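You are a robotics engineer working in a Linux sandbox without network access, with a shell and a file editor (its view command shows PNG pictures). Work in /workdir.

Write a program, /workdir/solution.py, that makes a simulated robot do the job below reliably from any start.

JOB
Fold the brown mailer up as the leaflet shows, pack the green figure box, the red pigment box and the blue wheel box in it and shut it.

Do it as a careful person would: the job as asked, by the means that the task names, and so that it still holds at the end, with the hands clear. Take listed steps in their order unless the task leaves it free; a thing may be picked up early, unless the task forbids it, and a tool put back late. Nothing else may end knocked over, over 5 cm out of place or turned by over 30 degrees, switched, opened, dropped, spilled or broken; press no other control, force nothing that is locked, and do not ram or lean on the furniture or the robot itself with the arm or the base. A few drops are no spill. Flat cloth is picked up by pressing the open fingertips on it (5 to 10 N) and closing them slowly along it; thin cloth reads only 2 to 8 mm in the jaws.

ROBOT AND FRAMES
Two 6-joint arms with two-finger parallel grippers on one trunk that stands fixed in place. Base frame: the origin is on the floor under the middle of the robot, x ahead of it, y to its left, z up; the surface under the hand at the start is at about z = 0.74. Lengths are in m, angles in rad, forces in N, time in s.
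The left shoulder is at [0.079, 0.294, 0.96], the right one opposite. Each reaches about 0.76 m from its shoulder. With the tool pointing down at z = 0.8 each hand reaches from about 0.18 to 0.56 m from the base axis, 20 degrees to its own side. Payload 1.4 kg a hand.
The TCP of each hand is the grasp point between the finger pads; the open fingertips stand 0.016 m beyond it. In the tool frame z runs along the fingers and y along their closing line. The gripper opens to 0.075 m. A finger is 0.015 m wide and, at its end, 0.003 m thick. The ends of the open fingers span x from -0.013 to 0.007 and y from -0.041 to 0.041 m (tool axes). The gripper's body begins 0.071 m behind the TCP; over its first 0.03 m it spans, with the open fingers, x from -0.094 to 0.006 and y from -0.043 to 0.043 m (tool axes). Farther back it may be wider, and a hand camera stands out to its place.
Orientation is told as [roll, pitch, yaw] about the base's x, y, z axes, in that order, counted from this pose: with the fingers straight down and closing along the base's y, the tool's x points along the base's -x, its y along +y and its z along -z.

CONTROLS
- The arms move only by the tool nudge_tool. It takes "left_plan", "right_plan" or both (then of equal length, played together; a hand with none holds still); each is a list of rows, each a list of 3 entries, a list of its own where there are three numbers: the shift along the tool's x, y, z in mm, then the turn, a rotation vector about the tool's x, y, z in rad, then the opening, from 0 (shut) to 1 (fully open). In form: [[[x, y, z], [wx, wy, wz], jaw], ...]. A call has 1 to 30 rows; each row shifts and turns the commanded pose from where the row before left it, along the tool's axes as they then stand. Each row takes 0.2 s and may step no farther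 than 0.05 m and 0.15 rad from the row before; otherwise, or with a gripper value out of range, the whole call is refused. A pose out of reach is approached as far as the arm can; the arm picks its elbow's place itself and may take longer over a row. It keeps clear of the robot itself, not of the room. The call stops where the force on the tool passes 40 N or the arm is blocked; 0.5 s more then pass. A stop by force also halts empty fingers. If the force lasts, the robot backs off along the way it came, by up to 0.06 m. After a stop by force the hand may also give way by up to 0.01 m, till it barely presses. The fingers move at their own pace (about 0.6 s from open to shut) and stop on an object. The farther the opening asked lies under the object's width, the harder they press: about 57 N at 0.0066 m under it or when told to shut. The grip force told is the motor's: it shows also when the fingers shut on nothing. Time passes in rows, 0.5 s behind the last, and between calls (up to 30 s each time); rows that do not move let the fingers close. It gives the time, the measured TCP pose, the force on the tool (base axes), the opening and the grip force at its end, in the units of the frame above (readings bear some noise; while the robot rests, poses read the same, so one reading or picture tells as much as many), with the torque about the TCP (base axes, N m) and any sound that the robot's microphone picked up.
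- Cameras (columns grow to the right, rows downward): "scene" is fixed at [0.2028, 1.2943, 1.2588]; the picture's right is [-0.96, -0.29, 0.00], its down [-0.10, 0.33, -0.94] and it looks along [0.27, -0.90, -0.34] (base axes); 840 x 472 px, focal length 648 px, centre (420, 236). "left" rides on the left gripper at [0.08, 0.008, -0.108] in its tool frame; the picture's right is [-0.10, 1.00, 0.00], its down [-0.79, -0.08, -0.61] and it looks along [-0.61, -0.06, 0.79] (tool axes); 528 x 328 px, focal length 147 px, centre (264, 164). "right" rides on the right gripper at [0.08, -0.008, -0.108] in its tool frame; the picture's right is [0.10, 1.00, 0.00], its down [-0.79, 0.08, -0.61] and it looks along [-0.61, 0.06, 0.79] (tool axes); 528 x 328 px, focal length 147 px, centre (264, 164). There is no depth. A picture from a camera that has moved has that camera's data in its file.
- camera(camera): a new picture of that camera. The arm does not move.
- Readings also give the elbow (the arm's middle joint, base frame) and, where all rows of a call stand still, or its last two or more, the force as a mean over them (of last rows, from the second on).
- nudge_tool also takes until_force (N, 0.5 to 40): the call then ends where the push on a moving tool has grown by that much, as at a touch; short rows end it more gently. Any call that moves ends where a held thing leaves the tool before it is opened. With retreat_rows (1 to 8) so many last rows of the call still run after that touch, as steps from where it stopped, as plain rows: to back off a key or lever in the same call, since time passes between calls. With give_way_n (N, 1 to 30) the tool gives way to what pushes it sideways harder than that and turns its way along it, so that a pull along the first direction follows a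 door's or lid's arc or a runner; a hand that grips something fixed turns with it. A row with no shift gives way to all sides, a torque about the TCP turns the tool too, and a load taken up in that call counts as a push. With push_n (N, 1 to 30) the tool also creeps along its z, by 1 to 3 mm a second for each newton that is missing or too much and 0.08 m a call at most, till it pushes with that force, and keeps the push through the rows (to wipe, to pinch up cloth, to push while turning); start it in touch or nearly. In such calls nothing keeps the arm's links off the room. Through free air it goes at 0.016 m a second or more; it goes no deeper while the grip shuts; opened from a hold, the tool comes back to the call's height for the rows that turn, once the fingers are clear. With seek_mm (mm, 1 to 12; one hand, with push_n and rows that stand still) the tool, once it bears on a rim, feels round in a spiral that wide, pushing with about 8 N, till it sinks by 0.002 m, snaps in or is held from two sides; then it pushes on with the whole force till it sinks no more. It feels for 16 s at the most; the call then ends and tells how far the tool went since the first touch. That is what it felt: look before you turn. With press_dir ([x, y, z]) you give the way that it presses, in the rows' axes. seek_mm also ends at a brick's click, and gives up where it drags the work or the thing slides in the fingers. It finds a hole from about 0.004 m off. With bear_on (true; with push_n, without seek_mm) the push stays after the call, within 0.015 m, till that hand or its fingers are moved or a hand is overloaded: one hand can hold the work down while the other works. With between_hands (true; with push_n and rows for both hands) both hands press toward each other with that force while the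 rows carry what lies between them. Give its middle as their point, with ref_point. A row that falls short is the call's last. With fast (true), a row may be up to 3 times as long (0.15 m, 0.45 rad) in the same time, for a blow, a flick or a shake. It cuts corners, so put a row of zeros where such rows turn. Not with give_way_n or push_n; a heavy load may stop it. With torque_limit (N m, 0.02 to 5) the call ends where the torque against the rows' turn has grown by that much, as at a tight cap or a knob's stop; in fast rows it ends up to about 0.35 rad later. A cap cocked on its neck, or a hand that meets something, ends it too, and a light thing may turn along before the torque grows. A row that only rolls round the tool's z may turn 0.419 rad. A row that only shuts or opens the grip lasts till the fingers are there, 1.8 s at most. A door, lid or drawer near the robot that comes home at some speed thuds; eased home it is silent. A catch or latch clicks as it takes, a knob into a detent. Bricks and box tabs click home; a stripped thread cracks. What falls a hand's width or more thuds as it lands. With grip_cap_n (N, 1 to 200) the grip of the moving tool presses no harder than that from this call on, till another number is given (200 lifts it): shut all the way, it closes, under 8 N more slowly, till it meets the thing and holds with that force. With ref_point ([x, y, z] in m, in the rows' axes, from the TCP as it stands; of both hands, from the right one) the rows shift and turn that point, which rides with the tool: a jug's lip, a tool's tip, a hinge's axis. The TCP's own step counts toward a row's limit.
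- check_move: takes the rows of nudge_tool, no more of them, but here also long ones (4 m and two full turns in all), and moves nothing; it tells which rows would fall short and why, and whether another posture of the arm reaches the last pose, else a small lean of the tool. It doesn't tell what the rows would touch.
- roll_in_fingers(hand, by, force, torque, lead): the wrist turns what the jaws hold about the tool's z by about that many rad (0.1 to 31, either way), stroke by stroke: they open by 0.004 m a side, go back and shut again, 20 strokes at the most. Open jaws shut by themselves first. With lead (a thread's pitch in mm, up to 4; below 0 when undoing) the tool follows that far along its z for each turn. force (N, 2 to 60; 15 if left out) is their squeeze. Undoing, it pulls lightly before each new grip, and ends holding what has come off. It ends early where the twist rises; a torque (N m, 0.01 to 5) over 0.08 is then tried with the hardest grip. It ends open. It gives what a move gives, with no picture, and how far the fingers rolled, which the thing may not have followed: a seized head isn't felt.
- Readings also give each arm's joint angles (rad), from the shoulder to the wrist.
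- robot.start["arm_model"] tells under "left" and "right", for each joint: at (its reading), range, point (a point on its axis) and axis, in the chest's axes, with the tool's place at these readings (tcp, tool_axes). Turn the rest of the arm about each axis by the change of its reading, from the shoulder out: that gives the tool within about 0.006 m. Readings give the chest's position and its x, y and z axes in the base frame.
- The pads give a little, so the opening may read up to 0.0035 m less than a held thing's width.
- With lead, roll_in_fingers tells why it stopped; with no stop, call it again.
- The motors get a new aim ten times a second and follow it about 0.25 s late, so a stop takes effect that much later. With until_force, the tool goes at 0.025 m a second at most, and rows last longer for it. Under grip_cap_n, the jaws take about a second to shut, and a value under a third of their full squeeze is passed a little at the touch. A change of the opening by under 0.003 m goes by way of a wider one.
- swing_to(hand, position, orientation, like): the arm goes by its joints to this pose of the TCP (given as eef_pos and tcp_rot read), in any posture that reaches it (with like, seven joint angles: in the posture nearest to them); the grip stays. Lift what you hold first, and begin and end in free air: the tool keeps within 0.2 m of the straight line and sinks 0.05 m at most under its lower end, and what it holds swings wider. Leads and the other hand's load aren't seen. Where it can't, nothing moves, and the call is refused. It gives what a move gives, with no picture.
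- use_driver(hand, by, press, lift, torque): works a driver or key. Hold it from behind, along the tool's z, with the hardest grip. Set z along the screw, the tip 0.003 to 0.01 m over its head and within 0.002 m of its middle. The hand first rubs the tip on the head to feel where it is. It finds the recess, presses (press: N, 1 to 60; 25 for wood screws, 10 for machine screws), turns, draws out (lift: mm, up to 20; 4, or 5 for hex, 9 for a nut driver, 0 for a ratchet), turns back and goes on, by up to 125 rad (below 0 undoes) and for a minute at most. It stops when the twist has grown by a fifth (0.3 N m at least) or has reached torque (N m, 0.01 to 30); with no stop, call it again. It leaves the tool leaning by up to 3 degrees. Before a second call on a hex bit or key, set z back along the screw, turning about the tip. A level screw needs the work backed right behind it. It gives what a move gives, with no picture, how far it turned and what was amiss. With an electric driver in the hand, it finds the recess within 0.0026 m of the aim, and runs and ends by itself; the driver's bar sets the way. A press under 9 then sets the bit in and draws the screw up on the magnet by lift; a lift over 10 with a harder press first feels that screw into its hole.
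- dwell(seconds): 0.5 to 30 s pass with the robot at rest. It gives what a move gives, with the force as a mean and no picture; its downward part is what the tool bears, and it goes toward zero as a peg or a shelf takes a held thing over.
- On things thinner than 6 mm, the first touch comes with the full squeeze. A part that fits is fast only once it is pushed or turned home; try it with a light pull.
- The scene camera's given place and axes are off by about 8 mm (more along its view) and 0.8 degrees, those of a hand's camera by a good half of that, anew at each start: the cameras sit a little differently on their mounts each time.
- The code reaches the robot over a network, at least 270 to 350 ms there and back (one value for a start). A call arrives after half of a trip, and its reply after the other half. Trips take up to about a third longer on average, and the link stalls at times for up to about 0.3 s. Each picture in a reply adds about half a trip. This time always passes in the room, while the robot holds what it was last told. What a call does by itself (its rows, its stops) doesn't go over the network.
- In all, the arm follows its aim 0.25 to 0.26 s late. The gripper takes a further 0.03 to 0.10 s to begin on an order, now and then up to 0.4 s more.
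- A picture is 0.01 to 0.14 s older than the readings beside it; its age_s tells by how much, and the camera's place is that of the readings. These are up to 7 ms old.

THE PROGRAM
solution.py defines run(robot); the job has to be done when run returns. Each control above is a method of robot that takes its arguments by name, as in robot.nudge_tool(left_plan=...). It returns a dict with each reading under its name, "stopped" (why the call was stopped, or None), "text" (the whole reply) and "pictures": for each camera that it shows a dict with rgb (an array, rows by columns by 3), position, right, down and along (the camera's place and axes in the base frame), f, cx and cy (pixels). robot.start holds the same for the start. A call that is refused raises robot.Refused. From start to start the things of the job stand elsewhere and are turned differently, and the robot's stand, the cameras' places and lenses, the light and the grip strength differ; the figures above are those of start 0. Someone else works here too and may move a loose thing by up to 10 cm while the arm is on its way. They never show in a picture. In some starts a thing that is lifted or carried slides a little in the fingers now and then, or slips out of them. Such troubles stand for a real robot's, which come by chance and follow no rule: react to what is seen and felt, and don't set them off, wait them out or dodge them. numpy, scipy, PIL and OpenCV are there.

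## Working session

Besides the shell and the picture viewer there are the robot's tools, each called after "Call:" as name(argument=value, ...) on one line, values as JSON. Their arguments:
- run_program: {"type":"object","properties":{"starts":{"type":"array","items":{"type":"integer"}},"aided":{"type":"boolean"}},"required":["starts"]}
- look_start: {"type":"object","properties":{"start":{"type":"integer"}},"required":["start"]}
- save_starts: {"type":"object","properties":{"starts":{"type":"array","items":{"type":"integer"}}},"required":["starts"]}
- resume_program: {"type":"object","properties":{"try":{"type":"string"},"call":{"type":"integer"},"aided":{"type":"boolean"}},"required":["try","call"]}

Start 0 reads:
t: 0.0
left_eef_pos: [0.3355, 0.2043, 0.9532]
left_tcp_rot: [0.0, 0.011, 0.0]
left_wrist_force: [0.3, 0.5, -0.3]
left_moment: [-0.02, -0.01, 0.01]
left_finger_gap: 0.0749
left_finger_force: 0.1
left_joint angles: [0.29, 0.248, 0.0, 1.653, 1.251, 1.569, 0.29]
left_elbow: [0.1409, 0.2761, 1.2159]
right_eef_pos: [0.3086, -0.125, 1.0043]
right_tcp_rot: [0.004, 0.003, 0.002]
right_wrist_force: [1.1, -0.2, -0.8]
right_moment: [0.01, -0.02, 0.01]
right_finger_gap: 0.0749
right_finger_force: 0.0
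right_joint angles: [0.538, 0.271, 0.0, 1.421, 1.45, 1.567, 0.534]
right_elbow: [0.1379, -0.2539, 1.214]
chest position: [0.0001, 0.0001, 0.9601]
chest axes: [[1.0, 0.0, 0.0], [0.0, 1.0, 0.0], [0.0, 0.0, 1.0]]
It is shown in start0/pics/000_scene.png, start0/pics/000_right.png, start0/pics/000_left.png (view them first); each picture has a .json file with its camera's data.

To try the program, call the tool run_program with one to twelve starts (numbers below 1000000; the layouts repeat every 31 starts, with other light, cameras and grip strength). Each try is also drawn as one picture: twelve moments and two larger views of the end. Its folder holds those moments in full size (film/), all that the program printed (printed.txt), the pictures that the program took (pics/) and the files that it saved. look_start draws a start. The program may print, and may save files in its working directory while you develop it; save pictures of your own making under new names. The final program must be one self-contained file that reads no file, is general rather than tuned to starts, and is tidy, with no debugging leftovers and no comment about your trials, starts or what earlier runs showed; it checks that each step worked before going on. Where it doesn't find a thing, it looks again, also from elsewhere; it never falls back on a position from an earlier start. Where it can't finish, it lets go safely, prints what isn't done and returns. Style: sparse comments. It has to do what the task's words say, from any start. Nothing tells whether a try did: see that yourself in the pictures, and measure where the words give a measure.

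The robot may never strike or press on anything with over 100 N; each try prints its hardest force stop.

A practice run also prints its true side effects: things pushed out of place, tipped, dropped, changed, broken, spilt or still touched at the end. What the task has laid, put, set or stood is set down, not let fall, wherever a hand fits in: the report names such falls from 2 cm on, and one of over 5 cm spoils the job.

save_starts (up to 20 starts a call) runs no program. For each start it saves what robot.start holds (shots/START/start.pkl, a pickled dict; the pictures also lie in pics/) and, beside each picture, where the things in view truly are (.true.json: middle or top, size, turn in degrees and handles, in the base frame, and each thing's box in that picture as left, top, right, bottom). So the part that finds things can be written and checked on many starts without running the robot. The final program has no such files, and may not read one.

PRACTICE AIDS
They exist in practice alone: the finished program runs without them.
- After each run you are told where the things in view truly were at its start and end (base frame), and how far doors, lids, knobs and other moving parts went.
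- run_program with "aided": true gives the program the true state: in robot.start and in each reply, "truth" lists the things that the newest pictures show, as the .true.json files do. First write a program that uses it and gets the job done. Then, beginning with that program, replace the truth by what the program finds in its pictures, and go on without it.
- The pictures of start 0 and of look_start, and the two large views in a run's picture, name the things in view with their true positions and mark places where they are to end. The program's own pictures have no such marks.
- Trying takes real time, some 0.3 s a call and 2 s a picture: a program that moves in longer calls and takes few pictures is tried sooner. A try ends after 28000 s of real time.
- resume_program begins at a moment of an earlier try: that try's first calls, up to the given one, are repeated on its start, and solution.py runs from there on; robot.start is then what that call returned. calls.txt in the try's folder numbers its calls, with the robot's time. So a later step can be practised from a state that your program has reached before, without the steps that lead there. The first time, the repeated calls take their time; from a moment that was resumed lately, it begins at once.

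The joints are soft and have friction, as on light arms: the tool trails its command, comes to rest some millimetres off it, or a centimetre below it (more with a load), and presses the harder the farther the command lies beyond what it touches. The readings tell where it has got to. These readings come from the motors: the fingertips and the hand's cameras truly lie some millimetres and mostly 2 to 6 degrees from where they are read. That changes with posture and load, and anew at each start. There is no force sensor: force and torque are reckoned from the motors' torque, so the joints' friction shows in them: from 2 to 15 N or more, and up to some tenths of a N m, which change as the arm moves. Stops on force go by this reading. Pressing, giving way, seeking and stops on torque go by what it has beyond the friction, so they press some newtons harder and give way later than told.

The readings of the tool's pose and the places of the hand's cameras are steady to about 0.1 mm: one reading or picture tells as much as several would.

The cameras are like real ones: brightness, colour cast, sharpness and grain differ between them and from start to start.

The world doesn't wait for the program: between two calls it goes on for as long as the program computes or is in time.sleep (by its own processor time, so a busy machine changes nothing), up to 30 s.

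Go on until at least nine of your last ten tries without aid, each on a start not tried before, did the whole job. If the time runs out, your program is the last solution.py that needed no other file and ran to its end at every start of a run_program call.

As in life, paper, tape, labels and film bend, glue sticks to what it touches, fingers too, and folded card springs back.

```bash
cd /workdir; ls -laR . | head -50; cat start0/pics/*.json; nproc; free -g
```

```text
.:
total 16
drwxr-xr-x  4 agent agent 4096 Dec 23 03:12 .
drwxr-xr-x 22 root  root  4096 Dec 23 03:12 ..
drwxr-xr-x  2 agent agent 4096 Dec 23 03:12 pics
drwxr-xr-x  3 agent agent 4096 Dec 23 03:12 start0

./pics:
total 8
drwxr-xr-x 2 agent agent 4096 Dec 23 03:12 .
drwxr-xr-x 4 agent agent 4096 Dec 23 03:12 ..

./start0:
total 12
drwxr-xr-x 3 agent agent 4096 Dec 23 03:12 .
drwxr-xr-x 4 agent agent 4096 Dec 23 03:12 ..
drwxr-xr-x 2 agent agent 4096 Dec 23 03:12 pics

./start0/pics:
total 996
drwxr-xr-x 2 agent agent   4096 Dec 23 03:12 .
drwxr-xr-x 3 agent agent   4096 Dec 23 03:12 ..
-rw-r--r-- 1 agent agent    192 Jan  1  1970 000_left.json
-rw-r--r-- 1 agent agent 234934 Jan  1  1970 000_left.png
-rw-r--r-- 1 agent agent    195 Jan  1  1970 000_right.json
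-rw-r--r-- 1 agent agent 269045 Jan  1  1970 000_right.png
-rw-r--r-- 1 agent agent    196 Jan  1  1970 000_scene.json
-rw-r--r-- 1 agent agent 487497 Jan  1  1970 000_scene.png
{"position": [0.257, 0.2121, 1.0622], "right": [0.0976, 0.9952, 0.0002], "down": [0.794, -0.078, 0.603], "along": [0.6, -0.0587, -0.7978], "f": 147.1, "cx": 264.0, "cy": 164.0, "age_s": 0.049}{"position": [0.2289, -0.1341, 1.1109], "right": [-0.0999, 0.995, 0.0039], "down": [0.7887, 0.0768, 0.61], "along": [0.6066, 0.064, -0.7925], "f": 147.1, "cx": 264.0, "cy": 164.0, "age_s": 0.043}{"position": [0.2028, 1.2943, 1.2588], "right": [-0.9567, -0.291, 0.0], "down": [-0.0995, 0.327, -0.9398], "along": [0.2734, -0.8991, -0.3418], "f": 648.4, "cx": 420.0, "cy": 236.0, "age_s": 0.04}2
               total        used        free      shared  buff/cache   available
Mem:               3           0           3           0           0           3
Swap:              0           0           0
```

View /workdir/start0/pics/000_scene.png

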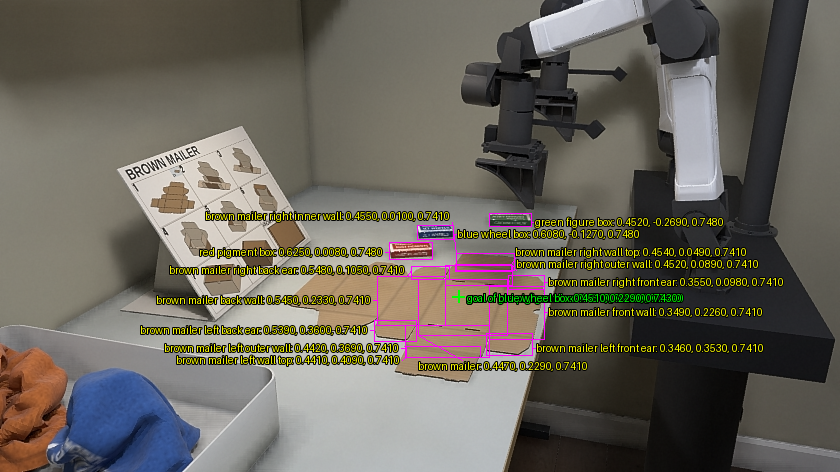

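View /workdir/start0/pics/000_right.png

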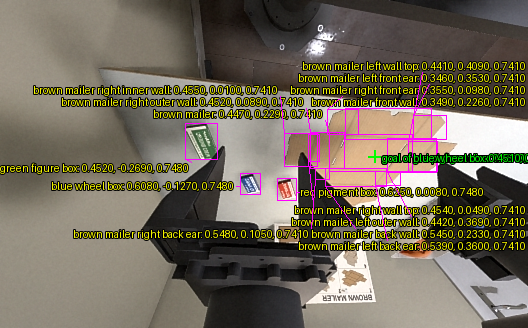

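View /workdir/start0/pics/000_left.png

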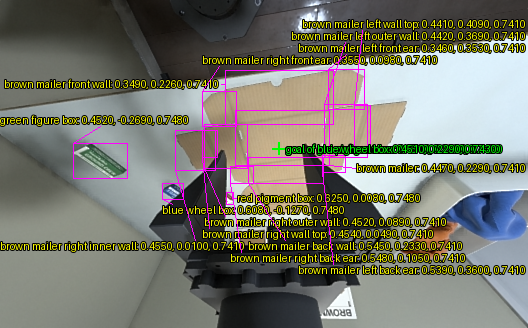

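Call:
save_starts(starts=[0,1,2,3,4,5,6,7,8,9,10,11,12,13,14,15,16,17,18,19])

```text
shots/0: start.pkl, pics/000_scene.true.json, pics/000_right.true.json, pics/000_left.true.json
shots/1: start.pkl, pics/000_scene.true.json, pics/000_right.true.json, pics/000_left.true.json
shots/2: start.pkl, pics/000_scene.true.json, pics/000_right.true.json, pics/000_left.true.json
shots/3: start.pkl, pics/000_scene.true.json, pics/000_right.true.json, pics/000_left.true.json
shots/4: start.pkl, pics/000_scene.true.json, pics/000_right.true.json, pics/000_left.true.json
shots/5: start.pkl, pics/000_scene.true.json, pics/000_right.true.json, pics/000_left.true.json
shots/6: start.pkl, pics/000_scene.true.json, pics/000_right.true.json, pics/000_left.true.json
shots/7: start.pkl, pics/000_scene.true.json, pics/000_right.true.json, pics/000_left.true.json
shots/8: start.pkl, pics/000_scene.true.json, pics/000_right.true.json, pics/000_left.true.json
shots/9: start.pkl, pics/000_scene.true.json, pics/000_right.true.json, pics/000_left.true.json
shots/10: start.pkl, pics/000_scene.true.json, pics/000_right.true.json, pics/000_left.true.json
shots/11: start.pkl, pics/000_scene.true.json, pics/000_right.true.json, pics/000_left.true.json
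shots/12: start.pkl, pics/000_scene.true.json, pics/000_right.true.json, pics/000_left.true.json
shots/13: start.pkl, pics/000_scene.true.json, pics/000_right.true.json, pics/000_left.true.json
shots/14: start.pkl, pics/000_scene.true.json, pics/000_right.true.json, pics/000_left.true.json
shots/15: start.pkl, pics/000_scene.true.json, pics/000_right.true.json, pics/000_left.true.json
shots/16: start.pkl, pics/000_scene.true.json, pics/000_right.true.json, pics/000_left.true.json
shots/17: start.pkl, pics/000_scene.true.json, pics/000_right.true.json, pics/000_left.true.json
shots/18: start.pkl, pics/000_scene.true.json, pics/000_right.true.json, pics/000_left.true.json
shots/19: start.pkl, pics/000_scene.true.json, pics/000_right.true.json, pics/000_left.true.json
```

Call:
save_starts(starts=[20,21,22,23,24,25,26,27,28,29,30])

```text
shots/20: start.pkl, pics/000_scene.true.json, pics/000_right.true.json, pics/000_left.true.json
shots/21: start.pkl, pics/000_scene.true.json, pics/000_right.true.json, pics/000_left.true.json
shots/22: start.pkl, pics/000_scene.true.json, pics/000_right.true.json, pics/000_left.true.json
shots/23: start.pkl, pics/000_scene.true.json, pics/000_right.true.json, pics/000_left.true.json
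shots/24: start.pkl, pics/000_scene.true.json, pics/000_right.true.json, pics/000_left.true.json
shots/25: start.pkl, pics/000_scene.true.json, pics/000_right.true.json, pics/000_left.true.json
shots/26: start.pkl, pics/000_scene.true.json, pics/000_right.true.json, pics/000_left.true.json
shots/27: start.pkl, pics/000_scene.true.json, pics/000_right.true.json, pics/000_left.true.json
shots/28: start.pkl, pics/000_scene.true.json, pics/000_right.true.json, pics/000_left.true.json
shots/29: start.pkl, pics/000_scene.true.json, pics/000_right.true.json, pics/000_left.true.json
shots/30: start.pkl, pics/000_scene.true.json, pics/000_right.true.json, pics/000_left.true.json
```

```bash
cd /workdir; ls shots/0 shots/0/pics; cat shots/0/pics/000_scene.true.json; echo; python3 -c "
import pickle
d=pickle.load(open('shots/0/start.pkl','rb'))
for k,v in d.items():
    if k!='pictures': print(k,':',v)
print({k:{a:(b.shape if hasattr(b,'shape') and b.size>3 else b) for a,b in v.items()} for k,v in d['pictures'].items()})
"; python3 -V; pip list 2>/dev/null
```

```text
shots/0:
pics
start.pkl

shots/0/pics:
000_left.json
000_left.png
000_left.true.json
000_right.json
000_right.png
000_right.true.json
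000_scene.json
000_scene.png
000_scene.true.json
{"time_s": 0.0, "things": [{"name": "brown mailer", "centre": [0.447, 0.229, 0.741], "size": [0.206, 0.123, 0.003], "yaw": -88.0, "tilt": 0, "foot_top_z": [0.74, 0.743], "box": [418, 279, 507, 335]}, {"name": "green figure box", "centre": [0.452, -0.269, 0.748], "size": [0.1, 0.055, 0.016], "yaw": 14.0, "tilt": 0, "foot_top_z": [0.74, 0.756], "box": [489, 213, 531, 226]}, {"name": "brown mailer inside", "top": [0.451, 0.229, 0.743], "size": [0.162, 0.096], "yaw": -88.0}, {"name": "red pigment box", "centre": [0.625, 0.008, 0.748], "size": [0.09, 0.05, 0.016], "yaw": -155.0, "tilt": 0, "foot_top_z": [0.74, 0.756], "box": [389, 242, 432, 259]}, {"name": "blue wheel box", "centre": [0.608, -0.127, 0.748], "size": [0.08, 0.046, 0.016], "yaw": -157.0, "tilt": 0, "foot_top_z": [0.74, 0.756], "box": [417, 225, 453, 239]}, {"name": "brown mailer front wall", "centre": [0.349, 0.226, 0.741], "moves": "turns", "axis": [-0.04, 1.0, 0.0], "pivot": [0.386, 0.227, 0.741], "now": 0.0, "shut_open": [90.0, 0.0], "box": [489, 286, 544, 339]}, {"name": "brown mailer right front ear", "centre": [0.355, 0.098, 0.741], "handles": [[0.36, 0.076, 0.741]], "moves": "turns", "axis": [-1.0, -0.04, 0.0], "pivot": [0.352, 0.126, 0.741], "now": -0.0, "shut_open": [90.0, 0.0], "box": [508, 275, 544, 289]}, {"name": "brown mailer left front ear", "centre": [0.346, 0.353, 0.741], "handles": [[0.349, 0.375, 0.741]], "moves": "turns", "axis": [1.0, 0.04, 0.0], "pivot": [0.345, 0.325, 0.741], "now": -0.0, "shut_open": [90.0, 0.0], "box": [486, 333, 532, 355]}, {"name": "brown mailer right outer wall", "centre": [0.452, 0.089, 0.741], "moves": "turns", "axis": [-1.0, -0.04, 0.0], "pivot": [0.451, 0.126, 0.741], "now": 0.0, "shut_open": [90.0, 0.0], "box": [445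, 265, 512, 285]}, {"name": "brown mailer right wall top", "centre": [0.454, 0.049, 0.741], "moves": "turns", "axis": [-1.0, -0.04, 0.0], "pivot": [0.453, 0.053, 0.741], "now": 0.0, "shut_open": [90.0, 0.0], "box": [455, 264, 511, 271]}, {"name": "brown mailer left outer wall", "centre": [0.442, 0.369, 0.741], "moves": "turns", "axis": [1.0, 0.04, 0.0], "pivot": [0.443, 0.332, 0.741], "now": 0.0, "shut_open": [90.0, 0.0], "box": [405, 325, 489, 357]}, {"name": "brown mailer back wall", "centre": [0.545, 0.233, 0.741], "moves": "turns", "axis": [0.04, -1.0, 0.0], "pivot": [0.509, 0.231, 0.741], "now": -0.0, "shut_open": [90.0, 0.0], "box": [377, 276, 445, 325]}, {"name": "brown mailer right inner wall", "centre": [0.455, 0.01, 0.741], "handles": [[0.456, -0.018, 0.741]], "moves": "turns", "axis": [-1.0, -0.04, 0.0], "pivot": [0.454, 0.046, 0.741], "now": 0.0, "shut_open": [90.0, 0.0], "box": [456, 253, 514, 270]}, {"name": "brown mailer left wall top", "centre": [0.441, 0.409, 0.741], "moves": "turns", "axis": [1.0, 0.04, 0.0], "pivot": [0.441, 0.405, 0.741], "now": 0.0, "shut_open": [90.0, 0.0], "box": [406, 346, 480, 357]}, {"name": "brown mailer right back ear", "centre": [0.548, 0.105, 0.741], "handles": [[0.545, 0.083, 0.741]], "moves": "turns", "axis": [-1.0, -0.04, 0.0], "pivot": [0.549, 0.133, 0.741], "now": 0.0, "shut_open": [90.0, 0.0], "box": [411, 266, 449, 279]}, {"name": "brown mailer left back ear", "centre": [0.539, 0.36, 0.741], "handles": [[0.534, 0.382, 0.741]], "moves": "turns", "axis": [1.0, 0.04, 0.0], "pivot": [0.542, 0.333, 0.741], "now": 0.0, "shut_open": [90.0, 0.0], "box": [374, 320, 416, 341]}]}
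stopped : None
text : t: 0.0
left_eef_pos: [0.3355, 0.2043, 0.9532]
left_tcp_rot: [0.0, 0.011, 0.0]
left_wrist_force: [0.3, 0.5, -0.3]
left_moment: [-0.02, -0.01, 0.01]
left_finger_gap: 0.0749
left_finger_force: 0.1
left_joint angles: [0.29, 0.248, 0.0, 1.653, 1.251, 1.569, 0.29]
left_elbow: [0.1409, 0.2761, 1.2159]
right_eef_pos: [0.3086, -0.125, 1.0043]
right_tcp_rot: [0.004, 0.003, 0.002]
right_wrist_force: [1.1, -0.2, -0.8]
right_moment: [0.01, -0.02, 0.01]
right_finger_gap: 0.0749
right_finger_force: 0.0
right_joint angles: [0.538, 0.271, 0.0, 1.421, 1.45, 1.567, 0.534]
right_elbow: [0.1379, -0.2539, 1.214]
chest position: [0.0001, 0.0001, 0.9601]
chest axes: [[1.0, 0.0, 0.0], [0.0, 1.0, 0.0], [0.0, 0.0, 1.0]]
t : 0.0
left_eef_pos : [0.3355, 0.2043, 0.9532]
left_tcp_rot : [0.0, 0.011, 0.0]
left_wrist_force : [0.3, 0.5, -0.3]
left_moment : [-0.02, -0.01, 0.01]
left_finger_gap : 0.0749
left_finger_force : 0.1
left_joint angles : [0.29, 0.248, 0.0, 1.653, 1.251, 1.569, 0.29]
left_elbow : [0.1409, 0.2761, 1.2159]
right_eef_pos : [0.3086, -0.125, 1.0043]
right_tcp_rot : [0.004, 0.003, 0.002]
right_wrist_force : [1.1, -0.2, -0.8]
right_moment : [0.01, -0.02, 0.01]
right_finger_gap : 0.0749
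right_finger_force : 0.0
right_joint angles : [0.538, 0.271, 0.0, 1.421, 1.45, 1.567, 0.534]
right_elbow : [0.1379, -0.2539, 1.214]
chest position : [0.0001, 0.0001, 0.9601]
chest axes : [[1.0, 0.0, 0.0], [0.0, 1.0, 0.0], [0.0, 0.0, 1.0]]
arm_model : {'left': {'at': [0.2899, 0.24871, 0.0, 1.65335, 1.2507, 1.56835, 0.28955], 'range': [[-2.58309, 3.01942], [-1.53589, 2.05949], [0.0, 0.0], [0.03491, 3.05433], [-1.53589, 1.53589], [0.03491, 3.10669], [-2.05949, 2.05949]], 'point': [[0.06, 0.3, -0.0409], [0.0792, 0.2943, 0.0], [0.0792, 0.2943, 0.0], [0.1414, 0.2757, 0.2559], [0.3821, 0.2039, 0.233], [0.4192, 0.1929, 0.1585], [0.381, 0.2042, 0.1237]], 'axis': [[0.0, 0.0, -1.0], [0.2858, 0.9583, 0.0], [0.0, 0.0, 0.0], [0.2858, 0.9583, 0.0], [0.2858, 0.9583, 0.0], [0.9582, -0.2858, -0.011], [0.0113, -0.0008, 0.9999]], 'slides': [False, False, False, False, False, False, False], 'tcp': [0.3355, 0.2043, -0.0068], 'tool_axes': [[-0.9999, 0.0004, 0.0113], [0.0004, 1.0, 0.0008], [-0.0113, 0.0008, -0.9999]]}, 'right': {'at': [0.53704, 0.2707, 0.0, 1.4207, 1.45107, 1.56643, 0.53459], 'range': [[-2.58309, 3.01942], [-1.53589, 2.05949], [0.0, 0.0], [0.03491, 3.05433], [-1.53589, 1.53589], [0.03491, 3.10669], [-2.05949, 2.05949]], 'point': [[0.06, -0.3, -0.0409], [0.0772, -0.2897, 0.0], [0.0772, -0.2897, 0.0], [0.1378, -0.2536, 0.2544], [0.353, -0.1255, 0.2845], [0.3869, -0.1054, 0.2104], [0.3529, -0.1254, 0.1752]], 'axis': [[0.0, 0.0, 1.0], [-0.5116, 0.8592, 0.0], [0.0, 0.0, 0.0], [-0.5116, 0.8592, 0.0], [-0.5116, 0.8592, 0.0], [-0.8592, -0.5116, 0.0008], [-0.0029, 0.0033, -1.0]], 'slides': [False, False, False, False, False, False, False], 'tcp': [0.3085, -0.1251, 0.0443], 'tool_axes': [[-1.0, -0.0024, 0.0029], [-0.0024, 1.0, 0.0033], [-0.0029, 0.0033, -1.0]]}}
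{'scene': {'position': array([0.2028, 1.2943, 1.2588]), 'right': array([-0.9567, -0.291 ,  0.    ]), 'down': array([-0.0995,  0.327 , -0.9398]), 'along': array([ 0.2734, -0.8991, -0.3418]), 'f': 648.4, 'cx': 420.0, 'cy': 236.0, 'age_s': 0.04, 'rgb': (472, 840, 3)}, 'right': {'position': array([ 0.2289, -0.1341,  1.1109]), 'right': array([-0.0999,  0.995 ,  0.0039]), 'down': array([0.7887, 0.0768, 0.61  ]), 'along': array([ 0.6066,  0.064 , -0.7925]), 'f': 147.1, 'cx': 264.0, 'cy': 164.0, 'age_s': 0.043, 'rgb': (328, 528, 3)}, 'left': {'position': array([0.257 , 0.2121, 1.0622]), 'right': array([9.760e-02, 9.952e-01, 2.000e-04]), 'down': array([ 0.794, -0.078,  0.603]), 'along': array([ 0.6   , -0.0587, -0.7978]), 'f': 147.1, 'cx': 264.0, 'cy': 164.0, 'age_s': 0.049, 'rgb': (328, 528, 3)}}
Python 3.13.15
```

View /workdir/shots/0/pics/000_scene.png

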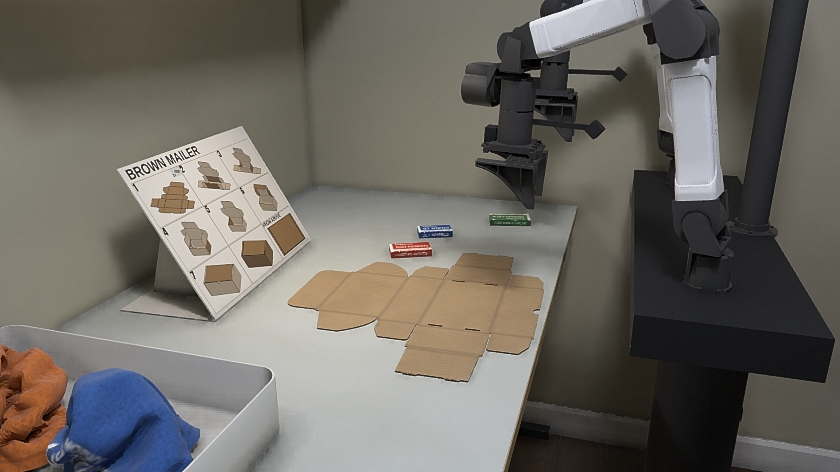

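```bash
cd /workdir; mkdir -p v; cat > mont.py <<'E'
import cv2,sys,numpy as np
def mont(files,out,cols=3,scale=1.0,crop=None,labels=None):
    ims=[]
    for i,f in enumerate(files):
        im=cv2.imread(f) if isinstance(f,str) else f
        if crop: im=im[crop[1]:crop[3],crop[0]:crop[2]]
        im=cv2.resize(im,None,fx=scale,fy=scale,interpolation=cv2.INTER_CUBIC if scale>1 else cv2.INTER_AREA)
        l=labels[i] if labels else (f if isinstance(f,str) else '')
        cv2.putText(im,l[-32:],(3,14),0,0.45,(0,255,255),1)
        ims.append(im)
    h=max(i.shape[0] for i in ims);w=max(i.shape[1] for i in ims)
    rows=(len(ims)+cols-1)//cols
    o=np.zeros((rows*h,cols*w,3),np.uint8)
    for i,im in enumerate(ims): o[i//cols*h:i//cols*h+im.shape[0],i%cols*w:i%cols*w+im.shape[1]]=im
    cv2.imwrite(out,o)
E
python3 -c "
from mont import *
mont([f'shots/{i}/pics/000_scene.png' for i in range(1,13)],'v/a.png',3,0.75)
mont(['shots/0/pics/000_scene.png'],'v/b.png',1,5,(110,115,320,325))
"
python3 - <<'E'
import json,pickle
for s in range(31):
    T={}
    for c in ['scene','left','right']:
        for t in json.load(open(f'/workdir/shots/{s}/pics/000_{c}.true.json'))['things']: T[t['name']]=t
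    m=T['brown mailer']
    d=pickle.load(open(f'/workdir/shots/{s}/start.pkl','rb'))
    print(s,m['centre'],m['size'],m['yaw'],[ (T[n]['centre'][:2],T[n]['yaw']) for n in ['green figure box','red pigment box','blue wheel box'] if n in T], d['pictures']['scene']['position'], [n for n in T if 'mailer' not in n and 'box' not in n])
print(T.keys())
E
```

```text
0 [0.447, 0.229, 0.741] [0.206, 0.123, 0.003] -88.0 [([0.452, -0.269], 14.0), ([0.625, 0.008], -155.0), ([0.608, -0.127], -157.0)] [0.2028 1.2943 1.2588] []
1 [0.431, 0.276, 0.741] [0.206, 0.123, 0.003] -57.0 [([0.295, -0.232], 125.0), ([0.395, -0.161], 93.0), ([0.492, -0.067], -57.0)] [-0.1501  1.2525  1.2707] []
2 [0.431, 0.234, 0.741] [0.206, 0.123, 0.003] -121.0 [([0.629, -0.152], -55.0), ([0.442, -0.215], -139.0), ([0.426, -0.121], 175.0)] [-0.1136  1.1242  1.2259] []
3 [0.443, 0.162, 0.741] [0.206, 0.123, 0.003] -122.0 [([0.293, -0.166], -56.0), ([0.422, -0.204], 141.0), ([0.665, -0.14], 108.0)] [0.0726 1.2702 1.3301] []
4 [0.413, 0.21, 0.741] [0.206, 0.123, 0.003] -80.0 [([0.447, -0.295], 6.0), ([0.368, -0.121], 42.0), ([0.549, -0.106], 60.0)] [0.0829 0.8386 1.2343] []
5 [0.283, 0.191, 0.741] [0.206, 0.123, 0.003] -79.0 [([0.374, -0.165], 175.0), ([0.354, -0.29], 137.0), ([0.514, -0.237], 81.0)] [0.4259 0.9308 1.1957] []
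6 [0.419, 0.157, 0.741] [0.206, 0.123, 0.003] -106.0 [([0.281, -0.315], 66.0), ([0.713, -0.136], 37.0), ([0.578, -0.165], -66.0)] [0.1901 0.9261 1.0746] []
7 [0.433, 0.143, 0.741] [0.206, 0.123, 0.003] -76.0 [([0.447, -0.318], 92.0), ([0.383, -0.138], -80.0), ([0.516, -0.161], -153.0)] [0.0694 1.0872 1.426 ] []
8 [0.443, 0.033, 0.741] [0.206, 0.123, 0.003] -21.0 [([0.316, -0.343], -127.0), ([0.397, -0.185], 73.0), ([0.661, -0.191], 164.0)] [0.3278 1.2314 1.2035] []
9 [0.398, 0.217, 0.741] [0.206, 0.123, 0.003] -99.0 [([0.381, -0.13], 137.0), ([0.581, -0.095], 164.0), ([0.513, -0.239], 57.0)] [0.236  0.9848 1.1872] []
10 [0.473, 0.234, 0.741] [0.206, 0.123, 0.003] -80.0 [([0.379, -0.177], -177.0), ([0.505, -0.17], -105.0), ([0.611, -0.107], 31.0)] [0.3162 1.0033 1.2247] []
11 [0.333, 0.123, 0.742] [0.206, 0.123, 0.003] -113.0 [([0.302, -0.257], 114.0), ([0.489, -0.37], -165.0), ([0.457, -0.149], 115.0)] [0.2451 0.8073 1.2799] []
12 [0.484, 0.221, 0.741] [0.206, 0.123, 0.003] 61.0 [([0.332, -0.22], 78.0), ([0.32, -0.04], 157.0), ([0.544, -0.147], 93.0)] [-0.1554  1.1885  1.1956] []
13 [0.357, 0.067, 0.741] [0.206, 0.123, 0.003] -85.0 [([0.551, -0.179], 102.0), ([0.419, -0.333], -78.0), ([0.527, -0.309], 80.0)] [0.1629 0.7842 1.05  ] []
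14 [0.452, 0.169, 0.741] [0.206, 0.123, 0.003] -83.0 [([0.5, -0.208], -161.0), ([0.516, -0.123], 5.0), ([0.729, -0.246], 45.0)] [0.3351 0.9187 1.1355] []
15 [0.331, 0.085, 0.741] [0.206, 0.123, 0.003] -91.0 [([0.295, -0.243], 88.0), ([0.463, -0.302], 167.0), ([0.529, -0.156], 33.0)] [0.3453 0.8551 1.1592] []
16 [0.337, 0.207, 0.741] [0.206, 0.123, 0.003] -77.0 [([0.249, -0.066], -89.0), ([0.495, -0.26], 114.0), ([0.586, -0.01], 103.0)] [0.2498 0.935  1.1475] []
17 [0.352, 0.31, 0.741] [0.206, 0.123, 0.003] -109.0 [([0.452, 0.054], 165.0), ([0.491, -0.234], 4.0), ([0.55, -0.086], -33.0)] [0.3257 1.0549 1.119 ] []
18 [0.407, 0.125, 0.741] [0.206, 0.123, 0.003] -76.0 [([0.35, -0.336], 32.0), ([0.553, -0.177], 48.0), ([0.476, -0.298], -15.0)] [-0.0354  0.7588  1.1998] []
19 [0.36, 0.139, 0.741] [0.206, 0.123, 0.003] -102.0 [([0.52, -0.138], 83.0), ([0.424, -0.199], -90.0), ([0.563, -0.333], 3.0)] [-0.0338  0.7569  1.075 ] []
20 [0.358, 0.223, 0.741] [0.206, 0.123, 0.003] -98.0 [([0.555, -0.284], 132.0), ([0.691, -0.257], 48.0), ([0.301, -0.092], -89.0)] [-0.0625  1.1596  1.2968] []
21 [0.433, 0.253, 0.741] [0.206, 0.123, 0.003] -86.0 [([0.36, -0.09], -18.0), ([0.724, -0.081], 67.0), ([0.598, -0.004], -85.0)] [-0.1889  1.1941  1.2294] []
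22 [0.312, 0.254, 0.741] [0.206, 0.123, 0.003] -76.0 [([0.289, -0.174], -166.0), ([0.491, -0.006], -97.0), ([0.471, -0.116], 28.0)] [-0.0863  0.8744  1.1428] []
23 [0.464, 0.271, 0.741] [0.206, 0.123, 0.003] -92.0 [([0.59, -0.211], 144.0), ([0.468, -0.083], -7.0), ([0.719, -0.093], -29.0)] [-0.1227  1.1637  1.1289] []
24 [0.441, 0.189, 0.741] [0.206, 0.123, 0.003] -103.0 [([0.339, -0.196], -14.0), ([0.528, -0.259], -118.0), ([0.561, -0.109], 110.0)] [-0.0461  1.1866  1.2628] []
25 [0.322, 0.229, 0.741] [0.206, 0.123, 0.003] -81.0 [([0.294, -0.288], -105.0), ([0.38, -0.129], -90.0), ([0.543, -0.212], 150.0)] [-0.0538  0.8998  1.2027] []
26 [0.42, 0.134, 0.741] [0.206, 0.123, 0.003] -91.0 [([0.544, -0.091], -75.0), ([0.266, -0.082], -80.0), ([0.561, -0.29], -114.0)] [0.1495 0.7726 1.2399] []
27 [0.486, 0.202, 0.741] [0.206, 0.123, 0.003] 28.0 [([0.233, -0.131], -81.0), ([0.399, -0.123], -113.0), ([0.503, -0.235], 105.0)] [0.0691 0.9707 1.0901] []
28 [0.4, 0.178, 0.741] [0.206, 0.123, 0.003] -61.0 [([0.32, -0.234], 179.0), ([0.436, -0.231], 76.0), ([0.588, -0.236], 88.0)] [0.1631 0.9208 1.1589] []
29 [0.428, 0.084, 0.741] [0.206, 0.123, 0.003] -31.0 [([0.315, -0.237], -70.0), ([0.719, -0.209], 85.0), ([0.514, -0.283], 5.0)] [0.0974 0.8821 1.1478] []
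30 [0.393, 0.214, 0.741] [0.206, 0.123, 0.003] -72.0 [([0.341, -0.248], -20.0), ([0.307, -0.045], 180.0), ([0.535, -0.087], -172.0)] [0.2883 0.9609 1.2777] []
dict_keys(['brown mailer', 'green figure box', 'brown mailer inside', 'red pigment box', 'blue wheel box', 'brown mailer front wall', 'brown mailer right front ear', 'brown mailer right outer wall', 'brown mailer left front ear', 'brown mailer back wall', 'brown mailer left outer wall', 'brown mailer right wall top', 'brown mailer right inner wall', 'brown mailer right back ear', 'brown mailer left wall top', 'brown mailer left back ear'])
```

View /workdir/v/a.png

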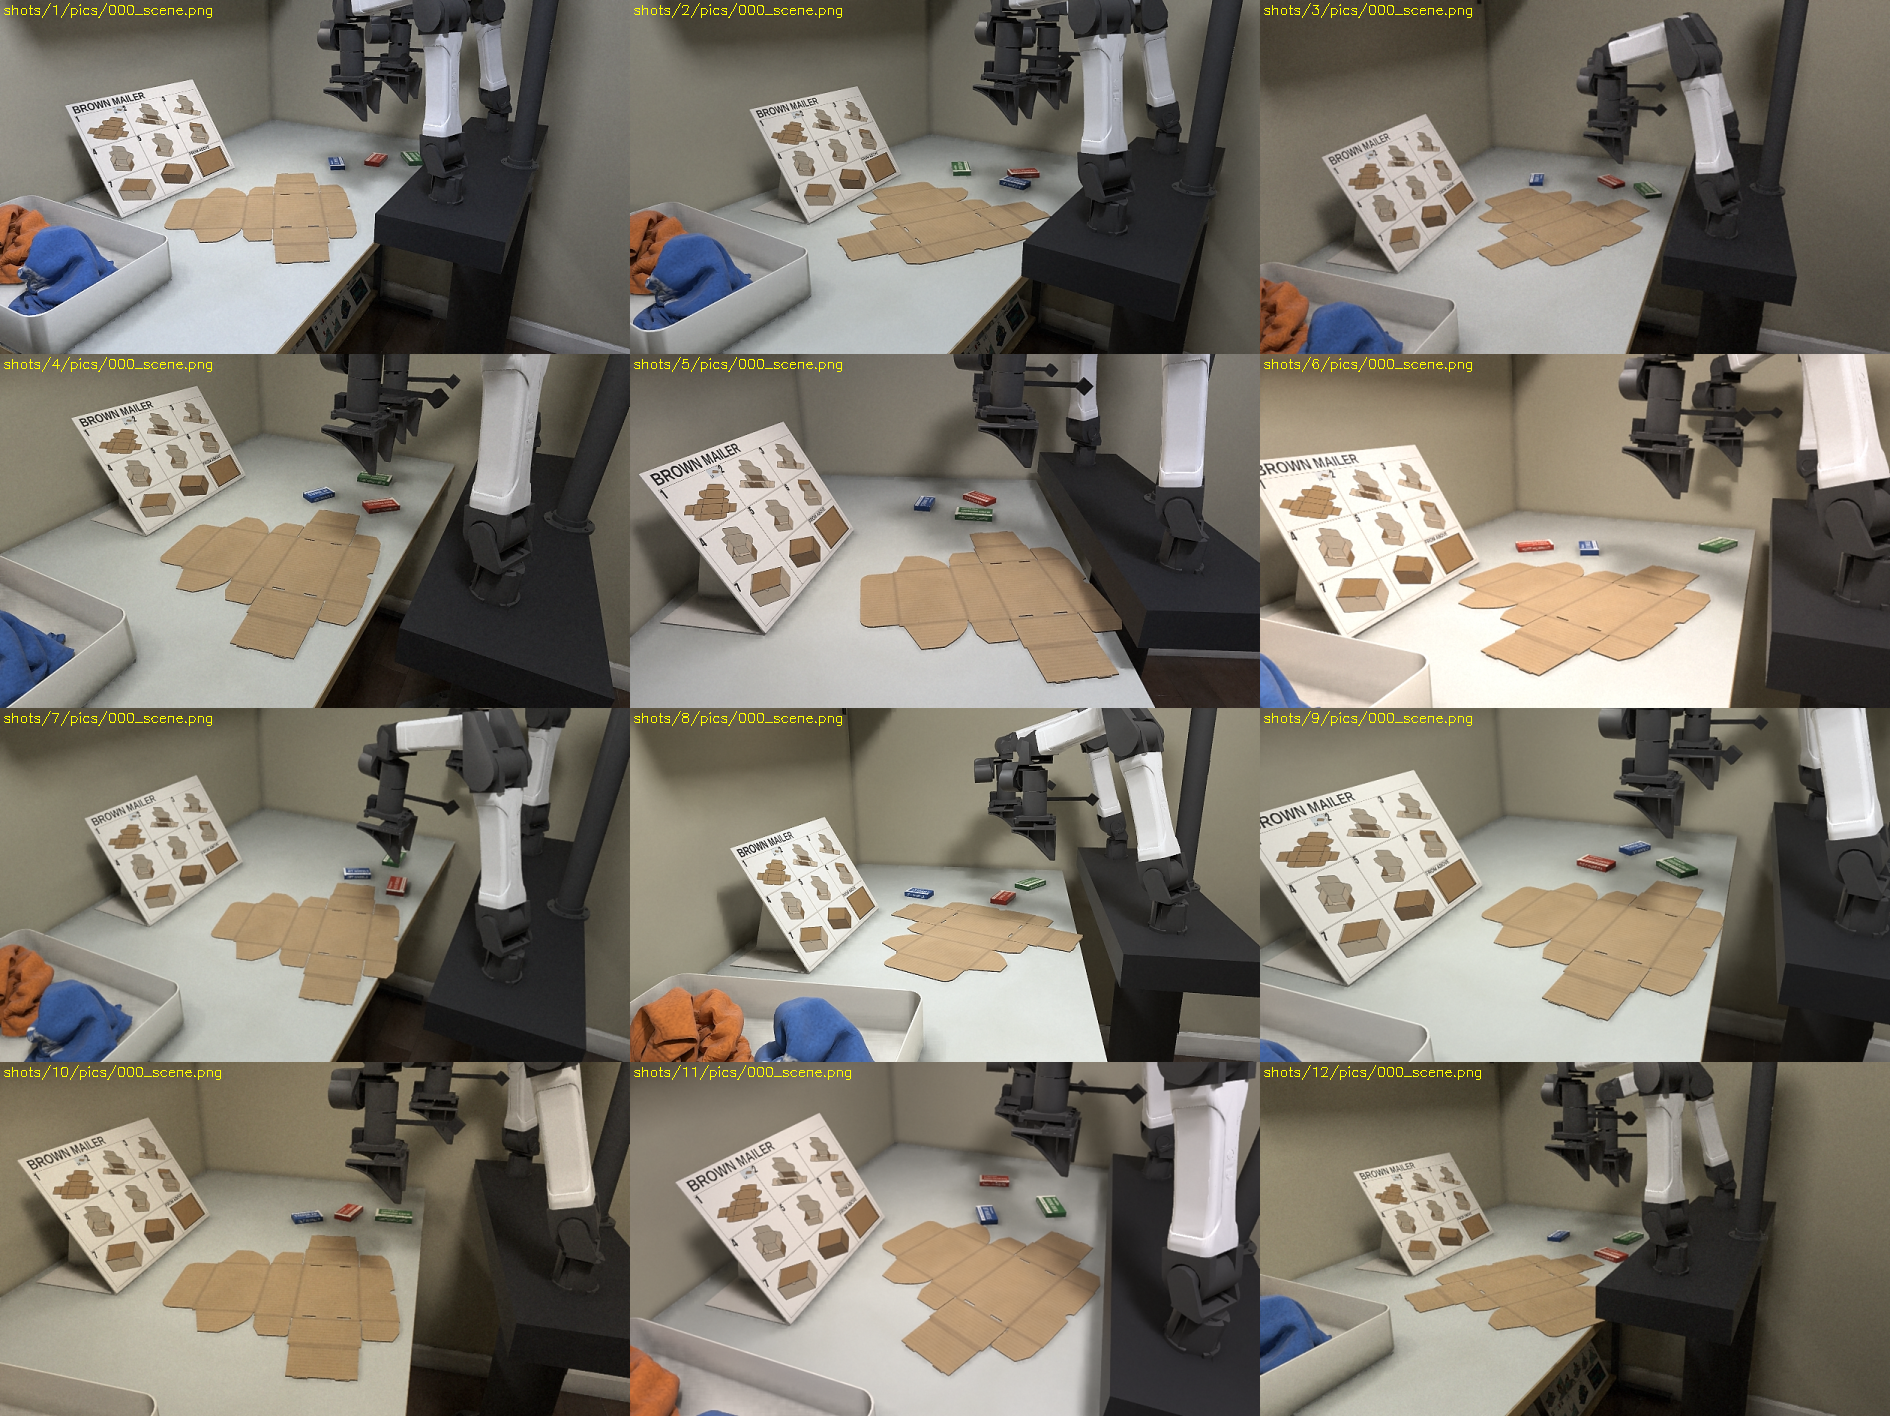

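View /workdir/v/b.png

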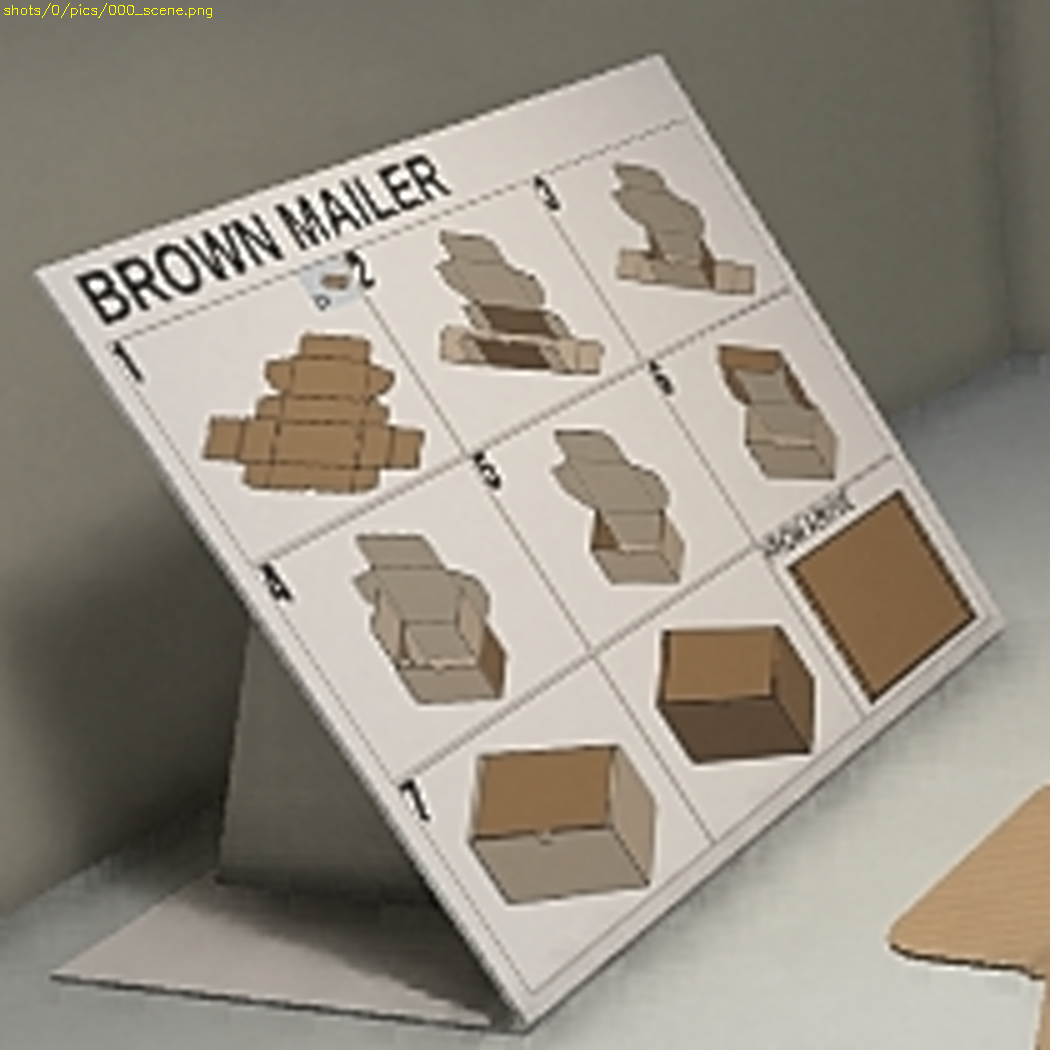

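```bash
cd /workdir; cat > top.py <<'E'
import cv2,json,pickle,numpy as np
from mont import mont
def truth(s):
    T={}
    for c in ['scene','left','right']:
        for t in json.load(open(f'/workdir/shots/{s}/pics/000_{c}.true.json'))['things']: T[t['name']]=t
    return T
def start(s): return pickle.load(open(f'/workdir/shots/{s}/start.pkl','rb'))
def proj(p,X):
    d=X-np.array(p['position']); z=d@np.array(p['along'])
    return np.stack([p['cx']+p['f']*(d@np.array(p['right']))/z,p['cy']+p['f']*(d@np.array(p['down']))/z],-1),z
def plane(p,o,ex,ey,w,h,res):
    u,v=np.meshgrid(np.arange(w),np.arange(h))
    X=np.array(o)+u[...,None]*res*np.array(ex)+v[...,None]*res*np.array(ey)
    q,z=proj(p,X); q[z<0]=-10
    return cv2.remap(p['rgb'][...,::-1].copy(),q[...,0].astype('f4')-.5,q[...,1].astype('f4')-.5,cv2.INTER_CUBIC)
E
python3 - <<'E'
import sys; sys.path.insert(0,'/workdir')
from top import *
ims=[]
for s in range(31):
    p=start(s)['pictures']['scene']
    im=plane(p,[1.1,0.8,0.741],[0,-1,0],[-1,0,0],330,270,0.004)
    for y in (-0.294,0.294): cv2.circle(im,(int((0.8-y)/.004),int((1.1-.06)/.004)),4,(0,0,255),-1)
    ims.append(im)
mont(ims,'v/a.png',6,1,labels=[str(i) for i in range(31)])
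s=5
p=start(s)['pictures']['scene'];T=truth(s);m=T['brown mailer'];a=np.radians(m['yaw'])
ex=np.array([np.cos(a),np.sin(a),0]);ey=np.array([-np.sin(a),np.cos(a),0])
im=cv2.imread('shots/5/pics/000_scene.png')
H=cv2.getPerspectiveTransform(np.float32([[12,142],[207,91],[297,237],[181,373]]),np.float32([[0,0],[1200,0],[1200,850],[0,850]]))
cv2.imwrite('v/b.png',cv2.warpPerspective(im,H,(1200,850),flags=cv2.INTER_CUBIC))
E
```

```text
(no output)
```

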